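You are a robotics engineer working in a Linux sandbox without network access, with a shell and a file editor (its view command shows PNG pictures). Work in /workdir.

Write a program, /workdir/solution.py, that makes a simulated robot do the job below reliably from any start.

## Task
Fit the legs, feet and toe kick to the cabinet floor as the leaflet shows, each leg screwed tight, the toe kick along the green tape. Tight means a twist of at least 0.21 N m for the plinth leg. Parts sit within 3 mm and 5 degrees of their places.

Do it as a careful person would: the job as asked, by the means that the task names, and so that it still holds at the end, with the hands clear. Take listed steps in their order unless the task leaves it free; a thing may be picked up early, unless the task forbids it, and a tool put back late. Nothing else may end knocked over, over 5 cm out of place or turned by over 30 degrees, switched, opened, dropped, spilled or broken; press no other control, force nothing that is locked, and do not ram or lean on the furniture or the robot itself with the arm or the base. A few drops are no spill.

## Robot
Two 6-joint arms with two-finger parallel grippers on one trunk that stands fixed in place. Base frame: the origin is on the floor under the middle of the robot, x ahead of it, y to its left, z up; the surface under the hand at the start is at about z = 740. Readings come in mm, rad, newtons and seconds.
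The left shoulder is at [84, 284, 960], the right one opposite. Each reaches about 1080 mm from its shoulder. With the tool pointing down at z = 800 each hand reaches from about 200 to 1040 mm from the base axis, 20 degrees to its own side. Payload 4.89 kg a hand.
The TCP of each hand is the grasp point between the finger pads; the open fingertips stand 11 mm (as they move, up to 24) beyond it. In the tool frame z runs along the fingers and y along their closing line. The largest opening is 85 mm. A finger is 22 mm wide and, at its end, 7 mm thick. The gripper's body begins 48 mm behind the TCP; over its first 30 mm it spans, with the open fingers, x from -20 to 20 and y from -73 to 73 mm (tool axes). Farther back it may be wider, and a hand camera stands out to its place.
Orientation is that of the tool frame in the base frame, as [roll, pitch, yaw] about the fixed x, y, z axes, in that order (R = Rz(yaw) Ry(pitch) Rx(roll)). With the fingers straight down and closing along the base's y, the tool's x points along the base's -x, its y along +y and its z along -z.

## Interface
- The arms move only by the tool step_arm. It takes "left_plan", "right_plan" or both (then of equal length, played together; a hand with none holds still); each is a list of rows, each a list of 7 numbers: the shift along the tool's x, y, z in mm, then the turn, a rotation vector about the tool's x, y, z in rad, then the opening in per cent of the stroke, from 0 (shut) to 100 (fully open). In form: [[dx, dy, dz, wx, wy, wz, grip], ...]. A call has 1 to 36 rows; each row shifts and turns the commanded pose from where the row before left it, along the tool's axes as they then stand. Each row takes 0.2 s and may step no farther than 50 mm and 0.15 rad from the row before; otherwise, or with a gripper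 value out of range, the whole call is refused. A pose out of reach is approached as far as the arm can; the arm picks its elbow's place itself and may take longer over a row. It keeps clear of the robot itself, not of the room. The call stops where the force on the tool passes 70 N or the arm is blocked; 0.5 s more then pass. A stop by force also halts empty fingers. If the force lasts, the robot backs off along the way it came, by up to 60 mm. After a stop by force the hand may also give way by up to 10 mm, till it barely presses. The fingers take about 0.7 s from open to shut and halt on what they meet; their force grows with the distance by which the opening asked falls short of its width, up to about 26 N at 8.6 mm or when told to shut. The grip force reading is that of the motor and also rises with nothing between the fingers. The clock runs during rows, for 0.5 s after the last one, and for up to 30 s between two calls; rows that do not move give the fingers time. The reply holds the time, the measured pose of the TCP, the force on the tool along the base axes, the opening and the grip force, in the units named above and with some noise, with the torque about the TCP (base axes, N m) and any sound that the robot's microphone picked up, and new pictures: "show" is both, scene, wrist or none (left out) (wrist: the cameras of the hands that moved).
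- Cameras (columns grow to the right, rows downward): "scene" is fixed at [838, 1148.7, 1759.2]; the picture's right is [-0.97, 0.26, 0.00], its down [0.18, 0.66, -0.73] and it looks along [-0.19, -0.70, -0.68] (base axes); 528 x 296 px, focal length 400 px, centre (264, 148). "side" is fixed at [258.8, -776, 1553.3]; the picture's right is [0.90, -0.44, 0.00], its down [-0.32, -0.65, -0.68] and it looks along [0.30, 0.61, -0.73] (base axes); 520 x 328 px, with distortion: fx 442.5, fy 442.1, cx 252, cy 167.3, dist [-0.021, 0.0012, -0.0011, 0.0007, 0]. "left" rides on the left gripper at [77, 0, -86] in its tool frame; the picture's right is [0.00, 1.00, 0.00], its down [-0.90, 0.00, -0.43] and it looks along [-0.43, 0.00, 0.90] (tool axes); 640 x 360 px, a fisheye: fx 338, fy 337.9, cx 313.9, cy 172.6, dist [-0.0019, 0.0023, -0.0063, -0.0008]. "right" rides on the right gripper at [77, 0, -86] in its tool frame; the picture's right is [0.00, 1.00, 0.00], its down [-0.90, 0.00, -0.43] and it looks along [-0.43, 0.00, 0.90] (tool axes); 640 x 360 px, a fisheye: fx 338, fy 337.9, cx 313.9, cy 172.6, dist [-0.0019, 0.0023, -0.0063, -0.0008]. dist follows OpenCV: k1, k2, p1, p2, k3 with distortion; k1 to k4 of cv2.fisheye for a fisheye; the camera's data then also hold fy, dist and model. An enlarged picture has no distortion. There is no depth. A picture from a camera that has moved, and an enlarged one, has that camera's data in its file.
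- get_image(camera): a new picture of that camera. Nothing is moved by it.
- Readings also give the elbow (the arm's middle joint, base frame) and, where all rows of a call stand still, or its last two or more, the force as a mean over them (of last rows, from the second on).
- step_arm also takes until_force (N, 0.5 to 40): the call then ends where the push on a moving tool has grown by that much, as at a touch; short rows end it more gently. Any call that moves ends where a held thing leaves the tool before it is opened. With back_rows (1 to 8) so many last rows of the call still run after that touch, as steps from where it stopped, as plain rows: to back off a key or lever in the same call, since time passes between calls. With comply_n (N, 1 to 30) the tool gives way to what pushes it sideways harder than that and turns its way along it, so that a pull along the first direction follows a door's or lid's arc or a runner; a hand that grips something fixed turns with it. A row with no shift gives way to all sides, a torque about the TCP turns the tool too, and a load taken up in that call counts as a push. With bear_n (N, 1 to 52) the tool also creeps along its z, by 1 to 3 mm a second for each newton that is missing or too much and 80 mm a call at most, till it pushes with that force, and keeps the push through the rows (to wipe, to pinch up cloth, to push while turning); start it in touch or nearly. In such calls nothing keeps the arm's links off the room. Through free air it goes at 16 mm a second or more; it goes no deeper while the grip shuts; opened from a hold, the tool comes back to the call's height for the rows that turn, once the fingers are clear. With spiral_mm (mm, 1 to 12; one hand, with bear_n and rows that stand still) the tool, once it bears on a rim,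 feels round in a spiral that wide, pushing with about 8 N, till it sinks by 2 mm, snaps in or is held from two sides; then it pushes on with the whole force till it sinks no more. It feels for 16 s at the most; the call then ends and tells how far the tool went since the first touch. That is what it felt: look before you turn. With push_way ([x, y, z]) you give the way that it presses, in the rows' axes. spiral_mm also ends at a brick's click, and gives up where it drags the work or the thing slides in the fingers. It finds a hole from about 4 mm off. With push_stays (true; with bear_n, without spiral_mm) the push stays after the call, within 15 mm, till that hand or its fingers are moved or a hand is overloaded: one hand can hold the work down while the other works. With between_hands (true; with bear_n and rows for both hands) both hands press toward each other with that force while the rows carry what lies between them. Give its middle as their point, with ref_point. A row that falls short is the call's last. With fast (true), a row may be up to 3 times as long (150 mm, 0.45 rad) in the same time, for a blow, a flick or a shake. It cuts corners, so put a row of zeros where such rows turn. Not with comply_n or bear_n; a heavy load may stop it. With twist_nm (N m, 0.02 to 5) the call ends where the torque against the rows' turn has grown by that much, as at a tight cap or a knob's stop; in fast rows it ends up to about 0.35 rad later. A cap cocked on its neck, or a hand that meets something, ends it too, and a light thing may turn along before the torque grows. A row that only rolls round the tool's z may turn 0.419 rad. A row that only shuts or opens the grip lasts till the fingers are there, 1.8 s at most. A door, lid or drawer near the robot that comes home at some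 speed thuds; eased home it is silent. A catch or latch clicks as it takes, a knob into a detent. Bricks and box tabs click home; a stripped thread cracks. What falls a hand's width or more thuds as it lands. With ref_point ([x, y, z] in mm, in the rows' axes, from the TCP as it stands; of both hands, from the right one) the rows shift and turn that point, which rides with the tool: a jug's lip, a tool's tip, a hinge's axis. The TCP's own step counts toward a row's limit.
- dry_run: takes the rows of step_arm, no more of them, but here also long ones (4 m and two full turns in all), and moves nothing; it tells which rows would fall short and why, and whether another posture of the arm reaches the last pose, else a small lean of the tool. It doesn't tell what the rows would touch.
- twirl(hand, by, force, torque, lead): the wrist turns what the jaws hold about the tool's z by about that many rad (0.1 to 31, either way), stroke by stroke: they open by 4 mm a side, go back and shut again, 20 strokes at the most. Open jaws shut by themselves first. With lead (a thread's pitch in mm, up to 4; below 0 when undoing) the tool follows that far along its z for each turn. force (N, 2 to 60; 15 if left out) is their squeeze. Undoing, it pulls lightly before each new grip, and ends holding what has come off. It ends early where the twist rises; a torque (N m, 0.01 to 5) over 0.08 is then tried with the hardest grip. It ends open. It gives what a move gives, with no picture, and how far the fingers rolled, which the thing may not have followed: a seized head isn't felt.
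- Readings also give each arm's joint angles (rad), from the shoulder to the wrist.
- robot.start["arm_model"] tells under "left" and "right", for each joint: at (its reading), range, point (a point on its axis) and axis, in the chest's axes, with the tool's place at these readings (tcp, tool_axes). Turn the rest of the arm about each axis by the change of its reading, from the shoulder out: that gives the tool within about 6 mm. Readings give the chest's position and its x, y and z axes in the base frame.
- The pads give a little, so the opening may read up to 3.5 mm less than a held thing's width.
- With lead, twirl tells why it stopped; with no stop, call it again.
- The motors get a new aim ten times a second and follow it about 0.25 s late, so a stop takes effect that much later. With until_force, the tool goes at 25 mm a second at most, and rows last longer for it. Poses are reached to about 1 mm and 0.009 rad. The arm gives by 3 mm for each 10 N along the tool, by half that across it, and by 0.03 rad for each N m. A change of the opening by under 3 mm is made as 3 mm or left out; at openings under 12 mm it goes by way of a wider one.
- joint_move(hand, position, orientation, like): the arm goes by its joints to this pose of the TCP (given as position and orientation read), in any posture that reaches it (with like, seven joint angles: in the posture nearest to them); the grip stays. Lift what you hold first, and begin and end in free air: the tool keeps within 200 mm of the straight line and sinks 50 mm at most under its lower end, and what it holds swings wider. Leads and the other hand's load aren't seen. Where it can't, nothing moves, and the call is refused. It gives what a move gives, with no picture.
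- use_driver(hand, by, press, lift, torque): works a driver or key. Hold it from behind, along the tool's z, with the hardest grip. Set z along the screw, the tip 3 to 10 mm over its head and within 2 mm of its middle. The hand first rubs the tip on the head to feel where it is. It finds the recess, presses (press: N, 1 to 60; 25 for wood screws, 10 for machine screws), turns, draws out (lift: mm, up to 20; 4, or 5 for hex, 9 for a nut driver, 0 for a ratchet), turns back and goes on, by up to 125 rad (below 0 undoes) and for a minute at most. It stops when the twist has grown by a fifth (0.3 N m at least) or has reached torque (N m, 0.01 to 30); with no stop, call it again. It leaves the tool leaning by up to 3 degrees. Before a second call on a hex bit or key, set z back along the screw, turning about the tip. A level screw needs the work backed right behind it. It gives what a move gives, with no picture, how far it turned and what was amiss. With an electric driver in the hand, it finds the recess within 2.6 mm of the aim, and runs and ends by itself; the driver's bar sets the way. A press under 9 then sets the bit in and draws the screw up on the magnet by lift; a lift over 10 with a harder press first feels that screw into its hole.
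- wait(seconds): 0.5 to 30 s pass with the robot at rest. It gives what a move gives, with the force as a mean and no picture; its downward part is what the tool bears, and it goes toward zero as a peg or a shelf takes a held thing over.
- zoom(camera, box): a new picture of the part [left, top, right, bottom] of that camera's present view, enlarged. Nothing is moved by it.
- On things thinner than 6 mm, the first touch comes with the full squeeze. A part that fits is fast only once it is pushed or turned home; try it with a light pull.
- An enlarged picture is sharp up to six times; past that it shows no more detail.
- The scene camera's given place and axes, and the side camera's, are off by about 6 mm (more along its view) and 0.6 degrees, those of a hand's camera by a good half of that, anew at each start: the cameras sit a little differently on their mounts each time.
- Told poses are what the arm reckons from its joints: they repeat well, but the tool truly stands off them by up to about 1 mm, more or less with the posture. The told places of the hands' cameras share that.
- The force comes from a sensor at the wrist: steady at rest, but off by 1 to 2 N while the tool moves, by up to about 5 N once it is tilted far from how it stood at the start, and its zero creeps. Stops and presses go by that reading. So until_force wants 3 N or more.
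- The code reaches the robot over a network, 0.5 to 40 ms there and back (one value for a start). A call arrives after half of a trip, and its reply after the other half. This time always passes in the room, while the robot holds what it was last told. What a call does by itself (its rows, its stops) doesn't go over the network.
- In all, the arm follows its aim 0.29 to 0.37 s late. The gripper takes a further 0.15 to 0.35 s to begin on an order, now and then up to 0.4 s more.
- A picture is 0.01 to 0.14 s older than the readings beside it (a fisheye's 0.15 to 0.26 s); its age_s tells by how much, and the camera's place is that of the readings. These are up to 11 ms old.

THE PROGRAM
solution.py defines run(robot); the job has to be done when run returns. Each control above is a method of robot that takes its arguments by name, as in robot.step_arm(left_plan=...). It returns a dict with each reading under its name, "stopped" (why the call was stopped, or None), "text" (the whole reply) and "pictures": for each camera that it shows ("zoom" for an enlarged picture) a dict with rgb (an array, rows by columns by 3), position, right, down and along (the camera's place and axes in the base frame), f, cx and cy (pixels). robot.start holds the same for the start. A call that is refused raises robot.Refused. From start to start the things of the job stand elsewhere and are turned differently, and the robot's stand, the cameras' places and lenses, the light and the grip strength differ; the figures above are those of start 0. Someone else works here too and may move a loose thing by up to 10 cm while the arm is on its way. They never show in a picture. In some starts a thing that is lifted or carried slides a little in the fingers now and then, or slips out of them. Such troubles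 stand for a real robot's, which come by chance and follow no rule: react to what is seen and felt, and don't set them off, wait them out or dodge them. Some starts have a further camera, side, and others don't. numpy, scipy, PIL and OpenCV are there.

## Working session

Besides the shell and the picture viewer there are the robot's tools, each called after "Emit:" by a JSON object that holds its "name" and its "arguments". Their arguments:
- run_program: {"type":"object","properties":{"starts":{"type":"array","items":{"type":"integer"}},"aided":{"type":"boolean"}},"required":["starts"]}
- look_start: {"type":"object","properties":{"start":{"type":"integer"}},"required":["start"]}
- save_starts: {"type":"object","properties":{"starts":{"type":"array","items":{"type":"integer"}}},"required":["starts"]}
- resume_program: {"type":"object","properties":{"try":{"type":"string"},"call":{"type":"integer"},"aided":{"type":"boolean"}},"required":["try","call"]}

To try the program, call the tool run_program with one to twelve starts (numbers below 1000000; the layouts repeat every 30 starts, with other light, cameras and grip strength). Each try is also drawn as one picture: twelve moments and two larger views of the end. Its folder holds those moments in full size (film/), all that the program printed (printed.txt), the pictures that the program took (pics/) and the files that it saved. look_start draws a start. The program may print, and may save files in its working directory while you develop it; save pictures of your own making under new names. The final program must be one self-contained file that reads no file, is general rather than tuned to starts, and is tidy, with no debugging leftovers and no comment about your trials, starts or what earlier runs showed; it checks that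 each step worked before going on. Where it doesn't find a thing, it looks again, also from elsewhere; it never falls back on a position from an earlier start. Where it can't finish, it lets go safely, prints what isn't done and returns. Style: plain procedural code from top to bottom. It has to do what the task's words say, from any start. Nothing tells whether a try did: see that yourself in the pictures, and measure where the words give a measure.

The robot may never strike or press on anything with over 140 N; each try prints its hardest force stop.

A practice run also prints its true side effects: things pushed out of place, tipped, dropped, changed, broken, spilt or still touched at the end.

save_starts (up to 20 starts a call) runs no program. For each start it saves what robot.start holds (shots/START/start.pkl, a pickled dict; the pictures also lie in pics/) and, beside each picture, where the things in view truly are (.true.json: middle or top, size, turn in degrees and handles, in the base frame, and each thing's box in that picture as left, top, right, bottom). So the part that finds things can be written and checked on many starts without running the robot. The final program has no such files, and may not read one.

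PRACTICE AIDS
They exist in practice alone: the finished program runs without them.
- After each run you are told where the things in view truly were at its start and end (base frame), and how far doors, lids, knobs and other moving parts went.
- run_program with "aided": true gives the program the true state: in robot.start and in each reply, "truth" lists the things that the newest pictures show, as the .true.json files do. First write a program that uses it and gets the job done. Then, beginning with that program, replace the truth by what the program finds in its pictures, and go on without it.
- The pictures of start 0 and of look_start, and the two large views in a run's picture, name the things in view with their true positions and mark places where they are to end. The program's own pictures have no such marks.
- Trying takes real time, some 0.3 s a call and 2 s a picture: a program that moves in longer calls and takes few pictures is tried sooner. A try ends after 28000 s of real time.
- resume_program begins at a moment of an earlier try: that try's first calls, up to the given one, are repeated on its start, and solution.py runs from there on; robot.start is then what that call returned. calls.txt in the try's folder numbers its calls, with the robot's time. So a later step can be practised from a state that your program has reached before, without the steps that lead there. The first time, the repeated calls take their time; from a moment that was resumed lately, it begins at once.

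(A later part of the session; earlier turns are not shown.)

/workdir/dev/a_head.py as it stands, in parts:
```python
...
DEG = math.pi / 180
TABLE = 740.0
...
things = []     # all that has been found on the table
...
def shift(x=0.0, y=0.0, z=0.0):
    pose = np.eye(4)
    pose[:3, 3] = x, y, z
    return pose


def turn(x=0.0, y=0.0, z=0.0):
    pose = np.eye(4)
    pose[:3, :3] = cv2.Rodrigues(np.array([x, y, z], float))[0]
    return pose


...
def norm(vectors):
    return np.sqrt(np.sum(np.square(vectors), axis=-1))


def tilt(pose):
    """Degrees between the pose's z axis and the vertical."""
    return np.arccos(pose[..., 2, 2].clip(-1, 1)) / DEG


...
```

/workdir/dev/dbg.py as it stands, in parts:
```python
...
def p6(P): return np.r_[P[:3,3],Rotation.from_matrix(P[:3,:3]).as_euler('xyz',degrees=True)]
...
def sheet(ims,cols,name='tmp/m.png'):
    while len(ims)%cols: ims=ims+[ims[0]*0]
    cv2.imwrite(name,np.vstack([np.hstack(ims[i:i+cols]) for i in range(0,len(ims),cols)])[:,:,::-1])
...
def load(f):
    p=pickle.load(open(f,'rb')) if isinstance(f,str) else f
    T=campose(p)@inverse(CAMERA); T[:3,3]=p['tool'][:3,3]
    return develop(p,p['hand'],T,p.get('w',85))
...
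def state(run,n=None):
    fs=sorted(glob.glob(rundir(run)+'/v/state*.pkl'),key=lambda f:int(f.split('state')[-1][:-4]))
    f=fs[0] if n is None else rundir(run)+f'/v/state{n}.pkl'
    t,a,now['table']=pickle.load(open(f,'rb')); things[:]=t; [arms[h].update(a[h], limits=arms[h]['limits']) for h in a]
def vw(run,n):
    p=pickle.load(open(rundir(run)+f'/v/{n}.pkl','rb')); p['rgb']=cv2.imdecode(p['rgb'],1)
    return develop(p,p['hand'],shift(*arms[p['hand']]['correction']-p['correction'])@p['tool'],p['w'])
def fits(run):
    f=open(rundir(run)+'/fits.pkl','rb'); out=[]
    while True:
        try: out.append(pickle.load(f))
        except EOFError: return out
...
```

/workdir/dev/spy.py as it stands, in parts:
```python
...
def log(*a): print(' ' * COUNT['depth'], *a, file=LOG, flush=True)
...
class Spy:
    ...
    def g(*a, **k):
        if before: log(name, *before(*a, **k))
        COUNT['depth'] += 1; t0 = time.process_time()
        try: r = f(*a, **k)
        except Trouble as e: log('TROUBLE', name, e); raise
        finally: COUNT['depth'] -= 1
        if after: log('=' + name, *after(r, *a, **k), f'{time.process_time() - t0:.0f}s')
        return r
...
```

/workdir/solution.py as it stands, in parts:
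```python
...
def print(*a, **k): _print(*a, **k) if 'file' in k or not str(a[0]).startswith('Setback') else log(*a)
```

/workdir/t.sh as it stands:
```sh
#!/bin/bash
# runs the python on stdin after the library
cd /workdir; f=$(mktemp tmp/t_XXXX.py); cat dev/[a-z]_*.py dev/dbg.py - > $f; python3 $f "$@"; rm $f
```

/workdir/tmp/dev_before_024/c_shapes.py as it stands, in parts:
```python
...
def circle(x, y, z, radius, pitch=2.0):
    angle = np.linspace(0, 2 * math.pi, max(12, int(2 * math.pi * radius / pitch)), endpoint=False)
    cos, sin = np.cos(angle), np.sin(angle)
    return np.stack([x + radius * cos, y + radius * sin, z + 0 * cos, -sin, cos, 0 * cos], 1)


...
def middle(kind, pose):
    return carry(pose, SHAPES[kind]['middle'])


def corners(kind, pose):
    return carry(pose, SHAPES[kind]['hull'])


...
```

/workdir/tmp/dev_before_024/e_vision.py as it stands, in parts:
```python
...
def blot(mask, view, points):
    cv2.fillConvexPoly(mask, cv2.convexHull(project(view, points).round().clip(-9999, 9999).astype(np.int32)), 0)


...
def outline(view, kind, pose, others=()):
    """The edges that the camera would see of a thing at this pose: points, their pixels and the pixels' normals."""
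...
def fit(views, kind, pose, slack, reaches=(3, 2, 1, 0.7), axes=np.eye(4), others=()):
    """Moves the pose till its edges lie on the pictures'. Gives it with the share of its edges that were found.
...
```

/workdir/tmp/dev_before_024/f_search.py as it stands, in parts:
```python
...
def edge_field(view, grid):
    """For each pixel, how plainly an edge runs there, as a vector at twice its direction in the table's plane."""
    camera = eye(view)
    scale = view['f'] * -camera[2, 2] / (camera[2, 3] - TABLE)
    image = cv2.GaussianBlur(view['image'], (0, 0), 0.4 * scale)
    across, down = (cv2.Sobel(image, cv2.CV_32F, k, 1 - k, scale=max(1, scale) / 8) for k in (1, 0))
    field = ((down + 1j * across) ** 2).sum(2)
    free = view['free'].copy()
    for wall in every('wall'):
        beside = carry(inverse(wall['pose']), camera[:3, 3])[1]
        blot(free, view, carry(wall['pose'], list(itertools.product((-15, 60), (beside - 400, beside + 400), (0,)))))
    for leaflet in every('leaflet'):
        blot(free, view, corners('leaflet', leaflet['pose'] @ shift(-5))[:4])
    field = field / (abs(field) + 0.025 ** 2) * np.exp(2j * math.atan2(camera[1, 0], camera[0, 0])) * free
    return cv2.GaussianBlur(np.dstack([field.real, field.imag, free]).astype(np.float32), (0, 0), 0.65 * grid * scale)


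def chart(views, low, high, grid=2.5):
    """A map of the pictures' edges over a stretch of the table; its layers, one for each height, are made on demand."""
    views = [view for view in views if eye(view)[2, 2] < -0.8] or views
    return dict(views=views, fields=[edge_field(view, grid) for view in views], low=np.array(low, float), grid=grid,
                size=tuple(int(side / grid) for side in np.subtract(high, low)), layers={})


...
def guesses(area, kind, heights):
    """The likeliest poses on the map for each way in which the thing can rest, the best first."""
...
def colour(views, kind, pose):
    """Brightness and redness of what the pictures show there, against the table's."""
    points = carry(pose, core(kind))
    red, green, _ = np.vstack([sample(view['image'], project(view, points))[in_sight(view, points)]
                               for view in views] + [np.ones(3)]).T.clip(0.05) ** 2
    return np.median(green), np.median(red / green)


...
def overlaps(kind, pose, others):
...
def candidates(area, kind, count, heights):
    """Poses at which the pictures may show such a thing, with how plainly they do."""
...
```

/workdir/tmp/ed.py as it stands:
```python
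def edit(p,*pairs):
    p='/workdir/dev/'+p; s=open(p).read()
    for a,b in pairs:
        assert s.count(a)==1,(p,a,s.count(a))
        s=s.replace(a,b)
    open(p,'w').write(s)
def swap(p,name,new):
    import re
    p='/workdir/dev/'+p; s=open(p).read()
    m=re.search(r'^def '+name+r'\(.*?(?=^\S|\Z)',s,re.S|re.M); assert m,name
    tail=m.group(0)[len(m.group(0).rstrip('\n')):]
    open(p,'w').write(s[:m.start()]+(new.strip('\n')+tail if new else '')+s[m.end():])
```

View /workdir/tmp/m.png

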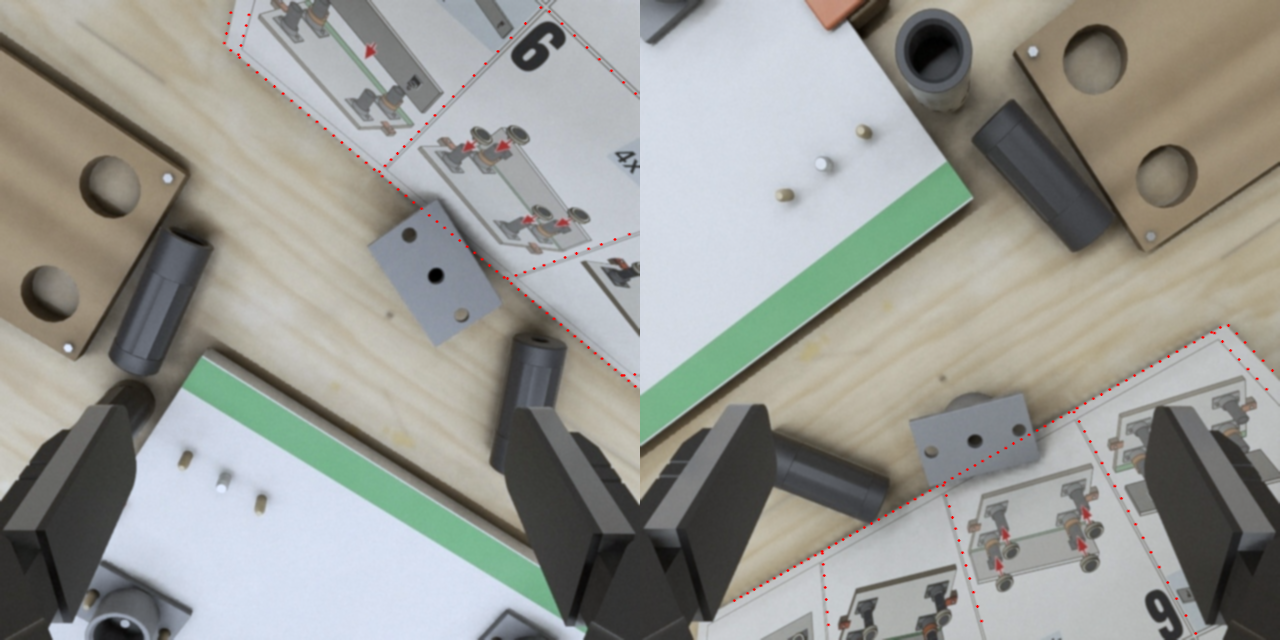

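```bash
cd /workdir; export OMP_NUM_THREADS=1; ./t.sh <<'E'
import os,re
cases=[]
for d in sorted(glob.glob('runs/02[24]_start*')):
    R=os.path.basename(d); F=fits(R); L=open(d+'/log.txt').read().split('\n')
    lost=[]
    for i,l in enumerate(L):
        if re.match(r' {1,2}=inspect False',l) and any(x.strip().startswith(('fit_part','#')) for x in L[i-14:i-3]):
            ns=eval(re.search(r'\[\d+, \d+\]',L[i-1]).group(0)); lost.append(ns)
    for ns in lost:
        i=min(k for k,f in enumerate(F) if f['views']==ns); f=F[i]; kind=f['kind']
        nxt=next((g for g in F[i:] if g['views']!=ns),None)
        if kind=='board' or nxt is None: continue
        three=[ns[1]+1,ns[1]+2,ns[1]+3]
        if not (set(nxt['views'])<=set(three) and len(nxt['starts'])==1): continue
        spot=middle(kind,f['starts'][0])[:2]; others=f['k']['others']
        true=next((g['pose'] for g in F[i+3:] if g['kind']==kind and g['share']>0.7 and len(g['views'])>1 and norm(middle(kind,g['pose'])[:2]-spot)<200 and not overlaps(kind,g['pose'],[o for o in others if o['kind']==kind]) and g['views'][0]<ns[1]+70),None)
        cases.append(dict(run=R,kind=kind,spot=spot,views=three,things=others,true=true))
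pickle.dump(cases,open('tmp/cases.pkl','wb')); print(len(cases))
E
cat > tmp/s1.py <<'E'
cases=pickle.load(open('tmp/cases.pkl','rb'))
for i,c in list(enumerate(cases))[int(sys.argv[1])::2]:
    state(c['run']); things[:]=c['things']; kind=c['kind']; t0=time.process_time()
    V=[vw(c['run'],n) for n in c['views']]
    A=chart(V,c['spot']-190,c['spot']+190)
    C=sorted(candidates(A,kind,5,(0,6,16,24,44)),key=lambda x:-x[0])
    hit=[k for k,(w,P) in enumerate(C) if c['true'] is not None and norm(middle(kind,P)-middle(kind,c['true']))<6]
    tr='' if c['true'] is None else (np.round(middle(kind,c['true'])-np.r_[c['spot'],TABLE]).tolist(),round(float(tilt(c['true']))),np.round(colour(V,kind,c['true']),2).tolist())
    print(i,c['run'][-3:],kind,c['views'][0],'hit',hit[:1],[round(float(w),2) for w,P in C[:3]],*tr,round(time.process_time()-t0),flush=True)
E
(for s in 0 1; do timeout 550 ./t.sh $s < tmp/s1.py > tmp/s1_$s.txt 2>&1 & done; wait); cat tmp/s1_?.txt | sort -n | tee tmp/s1_before.txt
```

```text
95
0 138 socket 58 hit [1] [1.2, 1.14, 0.71] [-100.0, 124.0, 37.0] 0 [0.57, 0.99] 6
1 138 socket 63 hit [] [1.21, 0.63, 0.56] [113.0, -77.0, 32.0] 0 [0.96, 0.99] 6
2 138 leg 112 hit [0] [1.24, 0.48, 0.42] [97.0, -40.0, 17.0] 90 [0.37, 0.96] 1
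3 139 socket 59 hit [2] [1.24, 0.68, 0.67] [126.0, -6.0, 27.0] 16 [0.52, 0.96] 6
4 139 socket 64 hit [1] [0.81, 0.76, 0.74] [11.0, 150.0, 27.0] 16 [0.48, 1.01] 6
5 139 leg 127 hit [0] [1.19, 0.51, 0.44] [64.0, 73.0, 16.0] 90 [0.3, 1.03] 2
6 139 leg 132 hit [0] [1.31, 0.49] [-67.0, 64.0, 16.0] 90 [0.41, 0.96] 1
7 139 leg 152 hit [0] [1.24, 0.58, 0.48] [-21.0, 18.0, 16.0] 90 [0.37, 0.96] 2
8 139 hanger 174 hit [0] [1.33, 0.88, 0.81] [86.0, -69.0, 7.0] 1 [0.51, 1.6] 4
9 139 hanger 231 hit [0] [1.51, 0.92, 0.78] [-11.0, 6.0, 8.0] 0 [0.65, 1.46] 4
10 140 socket 54 hit [0] [1.24, 0.62, 0.62] [18.0, 147.0, 14.0] 180 [0.78, 0.95] 5
11 140 socket 59 hit [0] [1.46, 0.72, 0.72] [-48.0, 79.0, 14.0] 0 [0.63, 0.95] 5
12 141 socket 74 hit [] [1.19, 0.59, 0.57] [-39.0, 68.0, 32.0] 0 [0.62, 0.99] 6
13 141 socket 79 hit [0] [1.24, 0.81, 0.76] [-23.0, 31.0, 22.0] 94 [0.76, 0.96] 6
14 141 socket 97 hit [] [1.17, 0.64, 0.64] [-44.0, 75.0, 32.0] 0 [0.63, 0.99] 6
15 141 leg 150 hit [0] [1.25, 0.67] [-12.0, 81.0, 34.0] 90 [0.4, 0.98] 2
16 141 leg 155 hit [0] [1.17, 0.61, 0.51] [109.0, 29.0, 16.0] 90 [0.35, 0.98] 2
17 141 hanger 182 hit [0] [1.39, 0.41] [-54.0, -19.0, 25.0] 1 [0.67, 1.4] 4
18 141 hanger 187 hit [] [1.44] [26.0, 59.0, 53.0] 0 [0.43, 0.98] 4
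19 142 socket 53 hit [0] [1.42, 0.81, 0.77] [-16.0, 60.0, 14.0] 0 [0.56, 0.97] 6
20 142 leg 100 hit [0] [1.18, 0.59, 0.58] [11.0, -74.0, 34.0] 90 [0.3, 1.0] 2
21 142 leg 105 hit [0] [1.01, 0.83, 0.61] [130.0, -52.0, 16.0] 90 [0.31, 1.01] 2
22 142 hanger 138 hit [] [0.54, 0.44] 4
23 142 hanger 165 hit [0] [1.51, 0.94, 0.83] [-15.0, 19.0, 8.0] 1 [0.66, 1.47] 4
24 142 hanger 204 hit [] [0.97, 0.83, 0.82] 4
25 143 socket 54 hit [0] [1.42, 0.76, 0.69] [7.0, 74.0, 13.0] 0 [0.55, 0.99] 6
26 143 socket 59 hit [0] [1.43, 0.76, 0.6] [-3.0, 85.0, 13.0] 0 [0.59, 0.95] 5
27 143 leg 112 hit [0] [1.15, 0.57] [-163.0, -68.0, 15.0] 90 [0.4, 1.01] 1
28 143 leg 117 hit [0] [1.21, 0.6, 0.47] [-77.0, -108.0, 16.0] 90 [0.43, 0.97] 1
29 143 hanger 147 hit [0] [1.17, 0.73, 0.72] [112.0, -66.0, 18.0] 91 [0.47, 1.71] 4
30 143 hanger 157 hit [0] [1.29] [-46.0, -70.0, 18.0] 90 [0.68, 1.47] 4
31 143 foot 172 hit [0] [1.3, 0.6, 0.51] [13.0, -7.0, 17.0] 52 [1.02, 0.95] 3
32 143 foot 215 hit [0] [1.24, 0.59, 0.58] [-145.0, -54.0, 16.0] 180 [1.1, 0.96] 3
33 143 foot 231 hit [0] [1.31, 0.51, 0.47] [5.0, -2.0, 16.0] 180 [1.06, 0.96] 3
34 143 foot 252 hit [0] [1.27, 0.57, 0.55] [-6.0, -6.0, 17.0] 51 [0.92, 0.97] 3
35 144 socket 62 hit [1] [1.3, 0.95, 0.89] [65.0, 49.0, 22.0] 13 [0.5, 1.0] 6
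36 144 socket 69 hit [] [1.25, 0.7, 0.68] [-15.0, 1.0, 32.0] 0 [1.03, 0.98] 6
37 144 socket 308 hit [] [0.66, 0.55, 0.55] 6
38 144 socket 415 hit [] [0.56, 0.54, 0.52] 6
39 145 socket 61 hit [0] [1.46, 0.83, 0.65] [1.0, 76.0, 13.0] 0 [0.62, 0.97] 6
40 145 socket 66 hit [0] [1.33, 0.87, 0.58] [58.0, 78.0, 13.0] 0 [0.59, 0.95] 6
41 145 hanger 151 hit [0] [1.45, 1.02, 0.89] [58.0, -49.0, 9.0] 1 [0.56, 1.52] 4
42 145 hanger 156 hit [0] [1.43, 0.97, 0.94] [8.0, -43.0, 8.0] 1 [0.68, 1.41] 4
43 145 hanger 170 hit [0] [1.44, 0.98, 0.39] [-85.0, -13.0, 8.0] 0 [0.72, 1.35] 4
44 146 socket 58 hit [0] [1.2, 0.73, 0.71] [13.0, 60.0, 37.0] 0 [0.58, 0.99] 6
45 146 socket 63 hit [] [0.91, 0.79, 0.71] [-107.0, 86.0, 14.0] 180 [0.83, 0.94] 6
46 146 leg 147 hit [0] [1.1, 0.82, 0.78] [21.0, -22.0, 34.0] 90 [0.34, 1.03] 2
47 146 hanger 171 hit [0] [1.08, 1.05, 0.81] [-171.0, -84.0, 8.0] 0 [0.52, 1.61] 4
48 146 hanger 183 hit [0] [1.37] [-49.0, 94.0, 24.0] 0 [0.62, 1.48] 4
49 146 hanger 197 hit [0] [1.49, 0.92, 0.84] [32.0, -20.0, 8.0] 0 [0.64, 1.49] 4
50 146 foot 245 hit [0] [1.24, 0.58, 0.47] [84.0, 103.0, 17.0] 180 [0.89, 0.98] 3
51 146 foot 250 hit [0] [1.15, 0.62, 0.38] [-73.0, 139.0, 17.0] 51 [0.93, 0.99] 3
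52 146 foot 259 hit [0] [1.4, 0.54, 0.53] [-5.0, -28.0, 17.0] 51 [0.95, 0.96] 3
53 147 socket 52 hit [0] [1.42, 1.37, 0.75] [-75.0, 78.0, 13.0] 0 [0.6, 0.96] 6
54 147 socket 57 hit [0] [1.42, 0.78, 0.7] [-49.0, 63.0, 13.0] 0 [0.62, 0.94] 6
55 147 leg 112 hit [0] [1.21, 0.51, 0.49] [73.0, 56.0, 16.0] 90 [0.3, 0.97] 2
56 147 leg 117 hit [0] [1.28, 0.45] [-2.0, -15.0, 16.0] 90 [0.35, 0.94] 1
57 147 hanger 149 hit [0] [1.43, 0.97, 0.84] [-41.0, -66.0, 8.0] 0 [0.68, 1.4] 4
58 147 hanger 159 hit [0] [1.41, 0.94, 0.84] [-76.0, 31.0, 8.0] 0 [0.71, 1.37] 4
59 147 hanger 168 hit [0] [1.48, 0.97, 0.89] [21.0, 1.0, 8.0] 0 [0.65, 1.46] 4
60 147 foot 208 hit [0] [1.22, 0.53, 0.49] [11.0, 8.0, 17.0] 51 [0.94, 0.98] 3
61 147 foot 213 hit [0] [1.06, 0.96, 0.58] [-49.0, -31.0, 35.0] 180 [1.04, 0.99] 3
62 147 foot 230 hit [0] [1.27, 0.37, 0.36] [20.0, -6.0, 17.0] 51 [0.9, 0.98] 3
63 148 socket 62 hit [0] [1.5, 0.75, 0.72] [12.0, 69.0, 29.0] 0 [0.59, 0.94] 5
64 148 socket 67 hit [] [0.78, 0.75, 0.72] [10.0, 53.0, 13.0] 0 [0.51, 0.97] 5
65 148 leg 139 hit [0] [1.32, 0.59, 0.44] [-40.0, 32.0, 16.0] 90 [0.37, 0.95] 1
66 148 leg 149 hit [0] [1.28, 0.58, 0.57] [-0.0, 114.0, 16.0] 90 [0.34, 0.95] 1
67 148 hanger 171 hit [0] [1.38, 0.91, 0.81] [65.0, -86.0, 8.0] 0 [0.55, 1.54] 4
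68 148 hanger 210 hit [0] [1.52, 0.92, 0.81] [-16.0, -19.0, 8.0] 0 [0.68, 1.42] 4
69 148 foot 251 hit [0] [1.25, 0.52, 0.46] [-37.0, -85.0, 17.0] 180 [1.11, 0.96] 3
70 148 foot 260 hit [0] [1.37, 0.5, 0.46] [-3.0, 4.0, 17.0] 51 [0.96, 0.96] 3
71 149 hanger 130 hit [0] [1.21, 1.13, 0.51] [-129.0, -54.0, 32.0] 0 [0.67, 1.37] 4
72 149 hanger 135 hit [] [0.52] [142.0, -122.0, 53.0] 0 [0.25, 1.01] 4
73 149 foot 208 hit [] [0.39, 0.34, 0.33] 3
74 182 socket 56 hit [0] [1.16, 0.68, 0.62] [-106.0, 133.0, 22.0] 94 [0.62, 0.98] 6
75 182 socket 61 hit [0] [1.16, 0.51, 0.51] [-30.0, 80.0, 22.0] 94 [0.65, 0.96] 5
76 182 hanger 127 hit [0] [1.45, 0.77, 0.65] [-58.0, -70.0, 8.0] 0 [0.74, 1.34] 4
77 182 hanger 137 hit [0] [1.32, 0.96, 0.91] [75.0, -57.0, 8.0] 0 [0.48, 1.57] 4
78 182 hanger 157 hit [0] [1.28, 0.44, 0.37] [-56.0, -20.0, 17.0] 90 [0.62, 1.5] 4
79 182 foot 199 hit [] [0.44] [4.0, -4.0, 107.0] 0 [0.49, 0.98] 2
80 182 foot 241 hit [0] [1.16, 0.42, 0.37] [14.0, -11.0, 37.0] 173 [0.98, 1.0] 3
81 182 foot 250 hit [0] [1.3, 0.41, 0.39] [10.0, -0.0, 17.0] 52 [0.94, 0.98] 3
82 186 socket 56 hit [0] [1.22, 0.69, 0.64] [-30.0, 63.0, 37.0] 0 [0.61, 1.01] 6
83 186 socket 61 hit [0] [1.33, 0.81, 0.74] [52.0, 124.0, 29.0] 0 [0.51, 1.01] 5
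84 186 leg 110 hit [0] [1.13, 0.95, 0.72] [73.0, 59.0, 16.0] 90 [0.31, 1.02] 2
85 186 leg 117 hit [] [0.79, 0.75, 0.59] [-37.0, 9.0, 71.0] 0 [0.39, 1.01] 1
86 186 foot 191 hit [] [0.39, 0.35] 3
87 189 socket 62 hit [0] [1.45, 0.74, 0.64] [-34.0, 45.0, 14.0] 0 [0.62, 0.93] 5
88 189 socket 67 hit [] [0.89, 0.86, 0.85] [-119.0, -6.0, 32.0] 0 [1.12, 0.96] 6
89 192 socket 62 hit [0] [1.46, 0.87, 0.64] [-18.0, 100.0, 13.0] 0 [0.66, 0.97] 5
90 192 socket 67 hit [0] [1.44, 0.9, 0.66] [23.0, 108.0, 13.0] 0 [0.64, 0.95] 5
91 192 leg 101 hit [1] [1.26, 1.17, 0.91] [46.0, -47.0, 16.0] 90 [0.37, 0.97] 2
92 192 leg 115 hit [] [1.16, 0.92, 0.56] [78.0, -166.0, 71.0] 0 [0.46, 0.94] 2
93 192 leg 128 hit [0] [1.04, 0.88, 0.67] [-116.0, -124.0, 16.0] 90 [0.41, 0.97] 2
94 192 foot 203 hit [0] [1.22, 0.67, 0.56] [-96.0, 141.0, 17.0] 51 [0.55, 0.98] 3
```

```bash
cd /workdir; python3 - <<'E'
import glob,re,collections
picks=collections.Counter(); slips=collections.Counter()
for f in sorted(glob.glob('runs/0[12]*/log.txt')):
    kind=None;n=0;out=[]
    L=open(f).read().split('\n')
    for i,l in enumerate(L):
        m=re.match(r'\s*pick_up (\w+)',l)
        if m: kind=m.group(1); n+=1; picks[kind]+=1
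        if l.strip().startswith('#') and 'left the tool' in l and 'DROP' not in L[i-1]:
            slips[kind]+=1; out.append((kind,n))
    if n: print(f[5:17],n,out,end=' | ')
print(); print(picks,slips)
E
```

```text
014_start8/l 8 [] | 015_start8/l 8 [('hanger', 8)] | 016_start8/l 1 [('hanger', 1)] | 017_start8/l 1 [] | 018_start8/l 10 [] | 019_start120 19 [('hanger', 10), ('foot', 13)] | 019_start121 19 [] | 019_start122 62 [('board', 23), ('board', 33)] | 019_start123 17 [] | 019_start124 17 [] | 019_start125 18 [('leg', 8)] | 020_start127 17 [] | 020_start128 17 [] | 020_start130 19 [('hanger', 13)] | 020_start131 17 [] | 020_start133 17 [] | 020_start151 18 [('socket', 3), ('leg', 9)] | 020_start154 17 [('foot', 13)] | 021_start126 2 [] | 021_start129 3 [] | 021_start132 3 [] | 021_start134 3 [] | 021_start135 3 [] | 021_start136 1 [] | 021_start137 2 [] | 022_start138 11 [] | 022_start139 27 [('leg', 14), ('hanger', 19), ('hanger', 27)] | 022_start140 5 [] | 022_start141 25 [] | 022_start142 16 [] | 022_start143 27 [] | 022_start144 11 [] | 022_start145 19 [('hanger', 18)] | 024_start146 27 [('hanger', 17)] | 024_start147 25 [] | 024_start148 24 [] | 024_start149 19 [] | 024_start182 29 [] | 024_start186 33 [] | 024_start189 5 [] | 024_start192 22 [] | 
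Counter({'leg': 167, 'socket': 160, 'foot': 137, 'hanger': 101, 'board': 79}) Counter({'hanger': 8, 'leg': 3, 'foot': 2, 'board': 2, 'socket': 1})
```

```bash
cd /workdir; PYTHONPATH=tmp python3 - <<'E'
from ed import *
edit('f_search.py',
('''    """For each pixel, how plainly an edge runs there, as a vector at twice its direction in the table's plane."""''',
 '''    """For each pixel, how plainly an edge of an unknown thing runs there, as a vector at twice its direction on the table."""'''),
("""        blot(free, view, corners('leaflet', leaflet['pose'] @ shift(-5))[:4])
""","""        card = corners('leaflet', leaflet['pose'])
        blot(free, view, np.vstack([0.9 * card[:2] + 0.1 * card[2:4], card[2:4]]))
    for thing in things:
        for pixel in outline(view, thing['kind'], thing['pose'])[1].round().astype(int):
            cv2.circle(unknown, pixel.tolist(), round(2.6 * scale), 0, -1)
"""),
("    free = view['free'].copy()\n","    free, unknown = view['free'].copy(), view['free'].copy()\n"),
("camera[0, 0])) * free\n","camera[0, 0])) * free * unknown\n"))
E
export OMP_NUM_THREADS=1; (for s in 0 1; do timeout 550 ./t.sh $s < tmp/s1.py > tmp/s1_$s.txt 2>&1 & done; wait); cat tmp/s1_?.txt | sort -n > tmp/s1_after.txt; cat > tmp/cmp.py <<'E'
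import re
for a,b in zip(open('tmp/s1_before.txt'),open('tmp/s1_after.txt')):
    f=lambda l:(re.search(r'hit (\[.*?\]) (\[.*?\])',l).groups())
    ha,wa=map(eval,f(a)); hb,wb=map(eval,f(b))
    if ha!=[0] or hb!=[0] or abs(wa[0]-wb[0])>0.08: print(a.strip(),'=>',hb,wb)
E
python3 tmp/cmp.py
```

```text
0 138 socket 58 hit [1] [1.2, 1.14, 0.71] [-100.0, 124.0, 37.0] 0 [0.57, 0.99] 6 => [1] [1.19, 1.14, 0.71]
1 138 socket 63 hit [] [1.21, 0.63, 0.56] [113.0, -77.0, 32.0] 0 [0.96, 0.99] 6 => [] [1.21, 0.47, 0.47]
3 139 socket 59 hit [2] [1.24, 0.68, 0.67] [126.0, -6.0, 27.0] 16 [0.52, 0.96] 6 => [2] [1.24, 0.71, 0.67]
4 139 socket 64 hit [1] [0.81, 0.76, 0.74] [11.0, 150.0, 27.0] 16 [0.48, 1.01] 6 => [2] [0.81, 0.79, 0.76]
12 141 socket 74 hit [] [1.19, 0.59, 0.57] [-39.0, 68.0, 32.0] 0 [0.62, 0.99] 6 => [] [1.19, 0.5, 0.43]
14 141 socket 97 hit [] [1.17, 0.64, 0.64] [-44.0, 75.0, 32.0] 0 [0.63, 0.99] 6 => [] [1.17, 0.49, 0.42]
18 141 hanger 187 hit [] [1.44] [26.0, 59.0, 53.0] 0 [0.43, 0.98] 4 => [] [1.41]
22 142 hanger 138 hit [] [0.54, 0.44] 4 => [] []
24 142 hanger 204 hit [] [0.97, 0.83, 0.82] 4 => [] []
35 144 socket 62 hit [1] [1.3, 0.95, 0.89] [65.0, 49.0, 22.0] 13 [0.5, 1.0] 6 => [1] [1.14, 0.95, 0.89]
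36 144 socket 69 hit [] [1.25, 0.7, 0.68] [-15.0, 1.0, 32.0] 0 [1.03, 0.98] 6 => [] [1.09, 0.6, 0.54]
37 144 socket 308 hit [] [0.66, 0.55, 0.55] 6 => [] [0.66, 0.55, 0.55]
38 144 socket 415 hit [] [0.56, 0.54, 0.52] 6 => [] [0.56, 0.54, 0.52]
45 146 socket 63 hit [] [0.91, 0.79, 0.71] [-107.0, 86.0, 14.0] 180 [0.83, 0.94] 6 => [] [0.65, 0.6, 0.54]
46 146 leg 147 hit [0] [1.1, 0.82, 0.78] [21.0, -22.0, 34.0] 90 [0.34, 1.03] 2 => [0] [1.01, 0.76, 0.72]
64 148 socket 67 hit [] [0.78, 0.75, 0.72] [10.0, 53.0, 13.0] 0 [0.51, 0.97] 5 => [] [0.78, 0.74, 0.7]
72 149 hanger 135 hit [] [0.52] [142.0, -122.0, 53.0] 0 [0.25, 1.01] 4 => [] []
73 149 foot 208 hit [] [0.39, 0.34, 0.33] 3 => [] []
77 182 hanger 137 hit [0] [1.32, 0.96, 0.91] [75.0, -57.0, 8.0] 0 [0.48, 1.57] 4 => [0] [1.24, 0.89, 0.83]
79 182 foot 199 hit [] [0.44] [4.0, -4.0, 107.0] 0 [0.49, 0.98] 2 => [] []
83 186 socket 61 hit [0] [1.33, 0.81, 0.74] [52.0, 124.0, 29.0] 0 [0.51, 1.01] 5 => [0] [1.21, 0.63, 0.61]
85 186 leg 117 hit [] [0.79, 0.75, 0.59] [-37.0, 9.0, 71.0] 0 [0.39, 1.01] 1 => [] [0.74]
86 186 foot 191 hit [] [0.39, 0.35] 3 => [] []
88 189 socket 67 hit [] [0.89, 0.86, 0.85] [-119.0, -6.0, 32.0] 0 [1.12, 0.96] 6 => [] [1.21, 0.68, 0.68]
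91 192 leg 101 hit [1] [1.26, 1.17, 0.91] [46.0, -47.0, 16.0] 90 [0.37, 0.97] 2 => [1] [1.22, 1.16, 0.45]
92 192 leg 115 hit [] [1.16, 0.92, 0.56] [78.0, -166.0, 71.0] 0 [0.46, 0.94] 2 => [] [1.14, 0.81, 0.79]
```

```bash
cd /workdir; export OMP_NUM_THREADS=1; ./t.sh <<'E'
cases=pickle.load(open('tmp/cases.pkl','rb')); ims=[]
for i in (45,64,85,86,35,4):
    c=cases[i]; state(c['run']); things[:]=c['things']; kind=c['kind']
    V=[vw(c['run'],n) for n in c['views']]
    if i==86: c['true']=shift(601.9,-144.3,793.6)@turn(y=-5.7*DEG)@turn(x=math.pi)
    if i!=85:
        P=c['true']; A=chart(V,c['spot']-190,c['spot']+190)
        G=[(k,round(float(s),2),p6(Q).round(),[t['kind'] for t in things if overlaps(kind,Q,[t])]) for k,(s,Q) in enumerate(guesses(A,kind,(0,6,16,24,44))) if norm(middle(kind,Q)-middle(kind,P))<8]
        print(i,p6(P),[t['kind'] for t in things if overlaps(kind,P,[t])],fit(V,kind,P,(1,)*6,(2,1.2),others=things)[1],np.round(colour(V,kind,P),2),G[:3])
    ims+=[cv2.resize((v['image']**2*190).clip(0,255).astype(np.uint8),(380,380)) for v in V[:2]]
sheet(ims,4)
E
```

```text
45 [ 476.21  368.8   767.   -180.      0.     91.61] [] 0.8669354915618896 [0.83 0.94] [(0, 0.4, array([478., 368., 767., 180.,   0.,  93.]), []), (1, 0.38, array([478., 368., 773., 180.,   0.,  93.]), [])]
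64 [775.63 205.47 740.    -0.    -0.    89.61] ['leg'] 0.9206697344779968 [0.51 0.97] [(0, 0.48, array([775., 205., 740.,   0.,   0.,  93.]), ['leg']), (1, 0.45, array([775., 205., 746.,   0.,   0.,  93.]), ['leg']), (31, 0.27, array([775., 205., 767., 180.,   0.,  83.]), ['leg'])]
86 [ 601.9 -144.3  793.6  180.    -5.7    0. ] [] 0.0 [1. 1.] []
35 [749.89 177.22 749.29  -1.13  12.62  90.26] [] 0.8558828830718994 [0.5 1. ] [(0, 0.36, array([750., 182., 746.,   0.,   0.,  93.]), []), (1, 0.33, array([747., 182., 756.,   0.,   0.,  93.]), []), (6, 0.23, array([745., 177., 773., 180.,   0.,  93.]), [])]
4 [629.04 143.53 754.04  -0.81  15.75  59.46] [] 0.8204658627510071 [0.48 1.01] [(1, 0.26, array([635., 149., 756.,   0.,   0.,  52.]), []), (4, 0.24, array([630., 144., 773., 180.,   0.,  62.]), []), (12, 0.22, array([ 625.,  135.,  773., -180.,   56., -128.]), [])]
```

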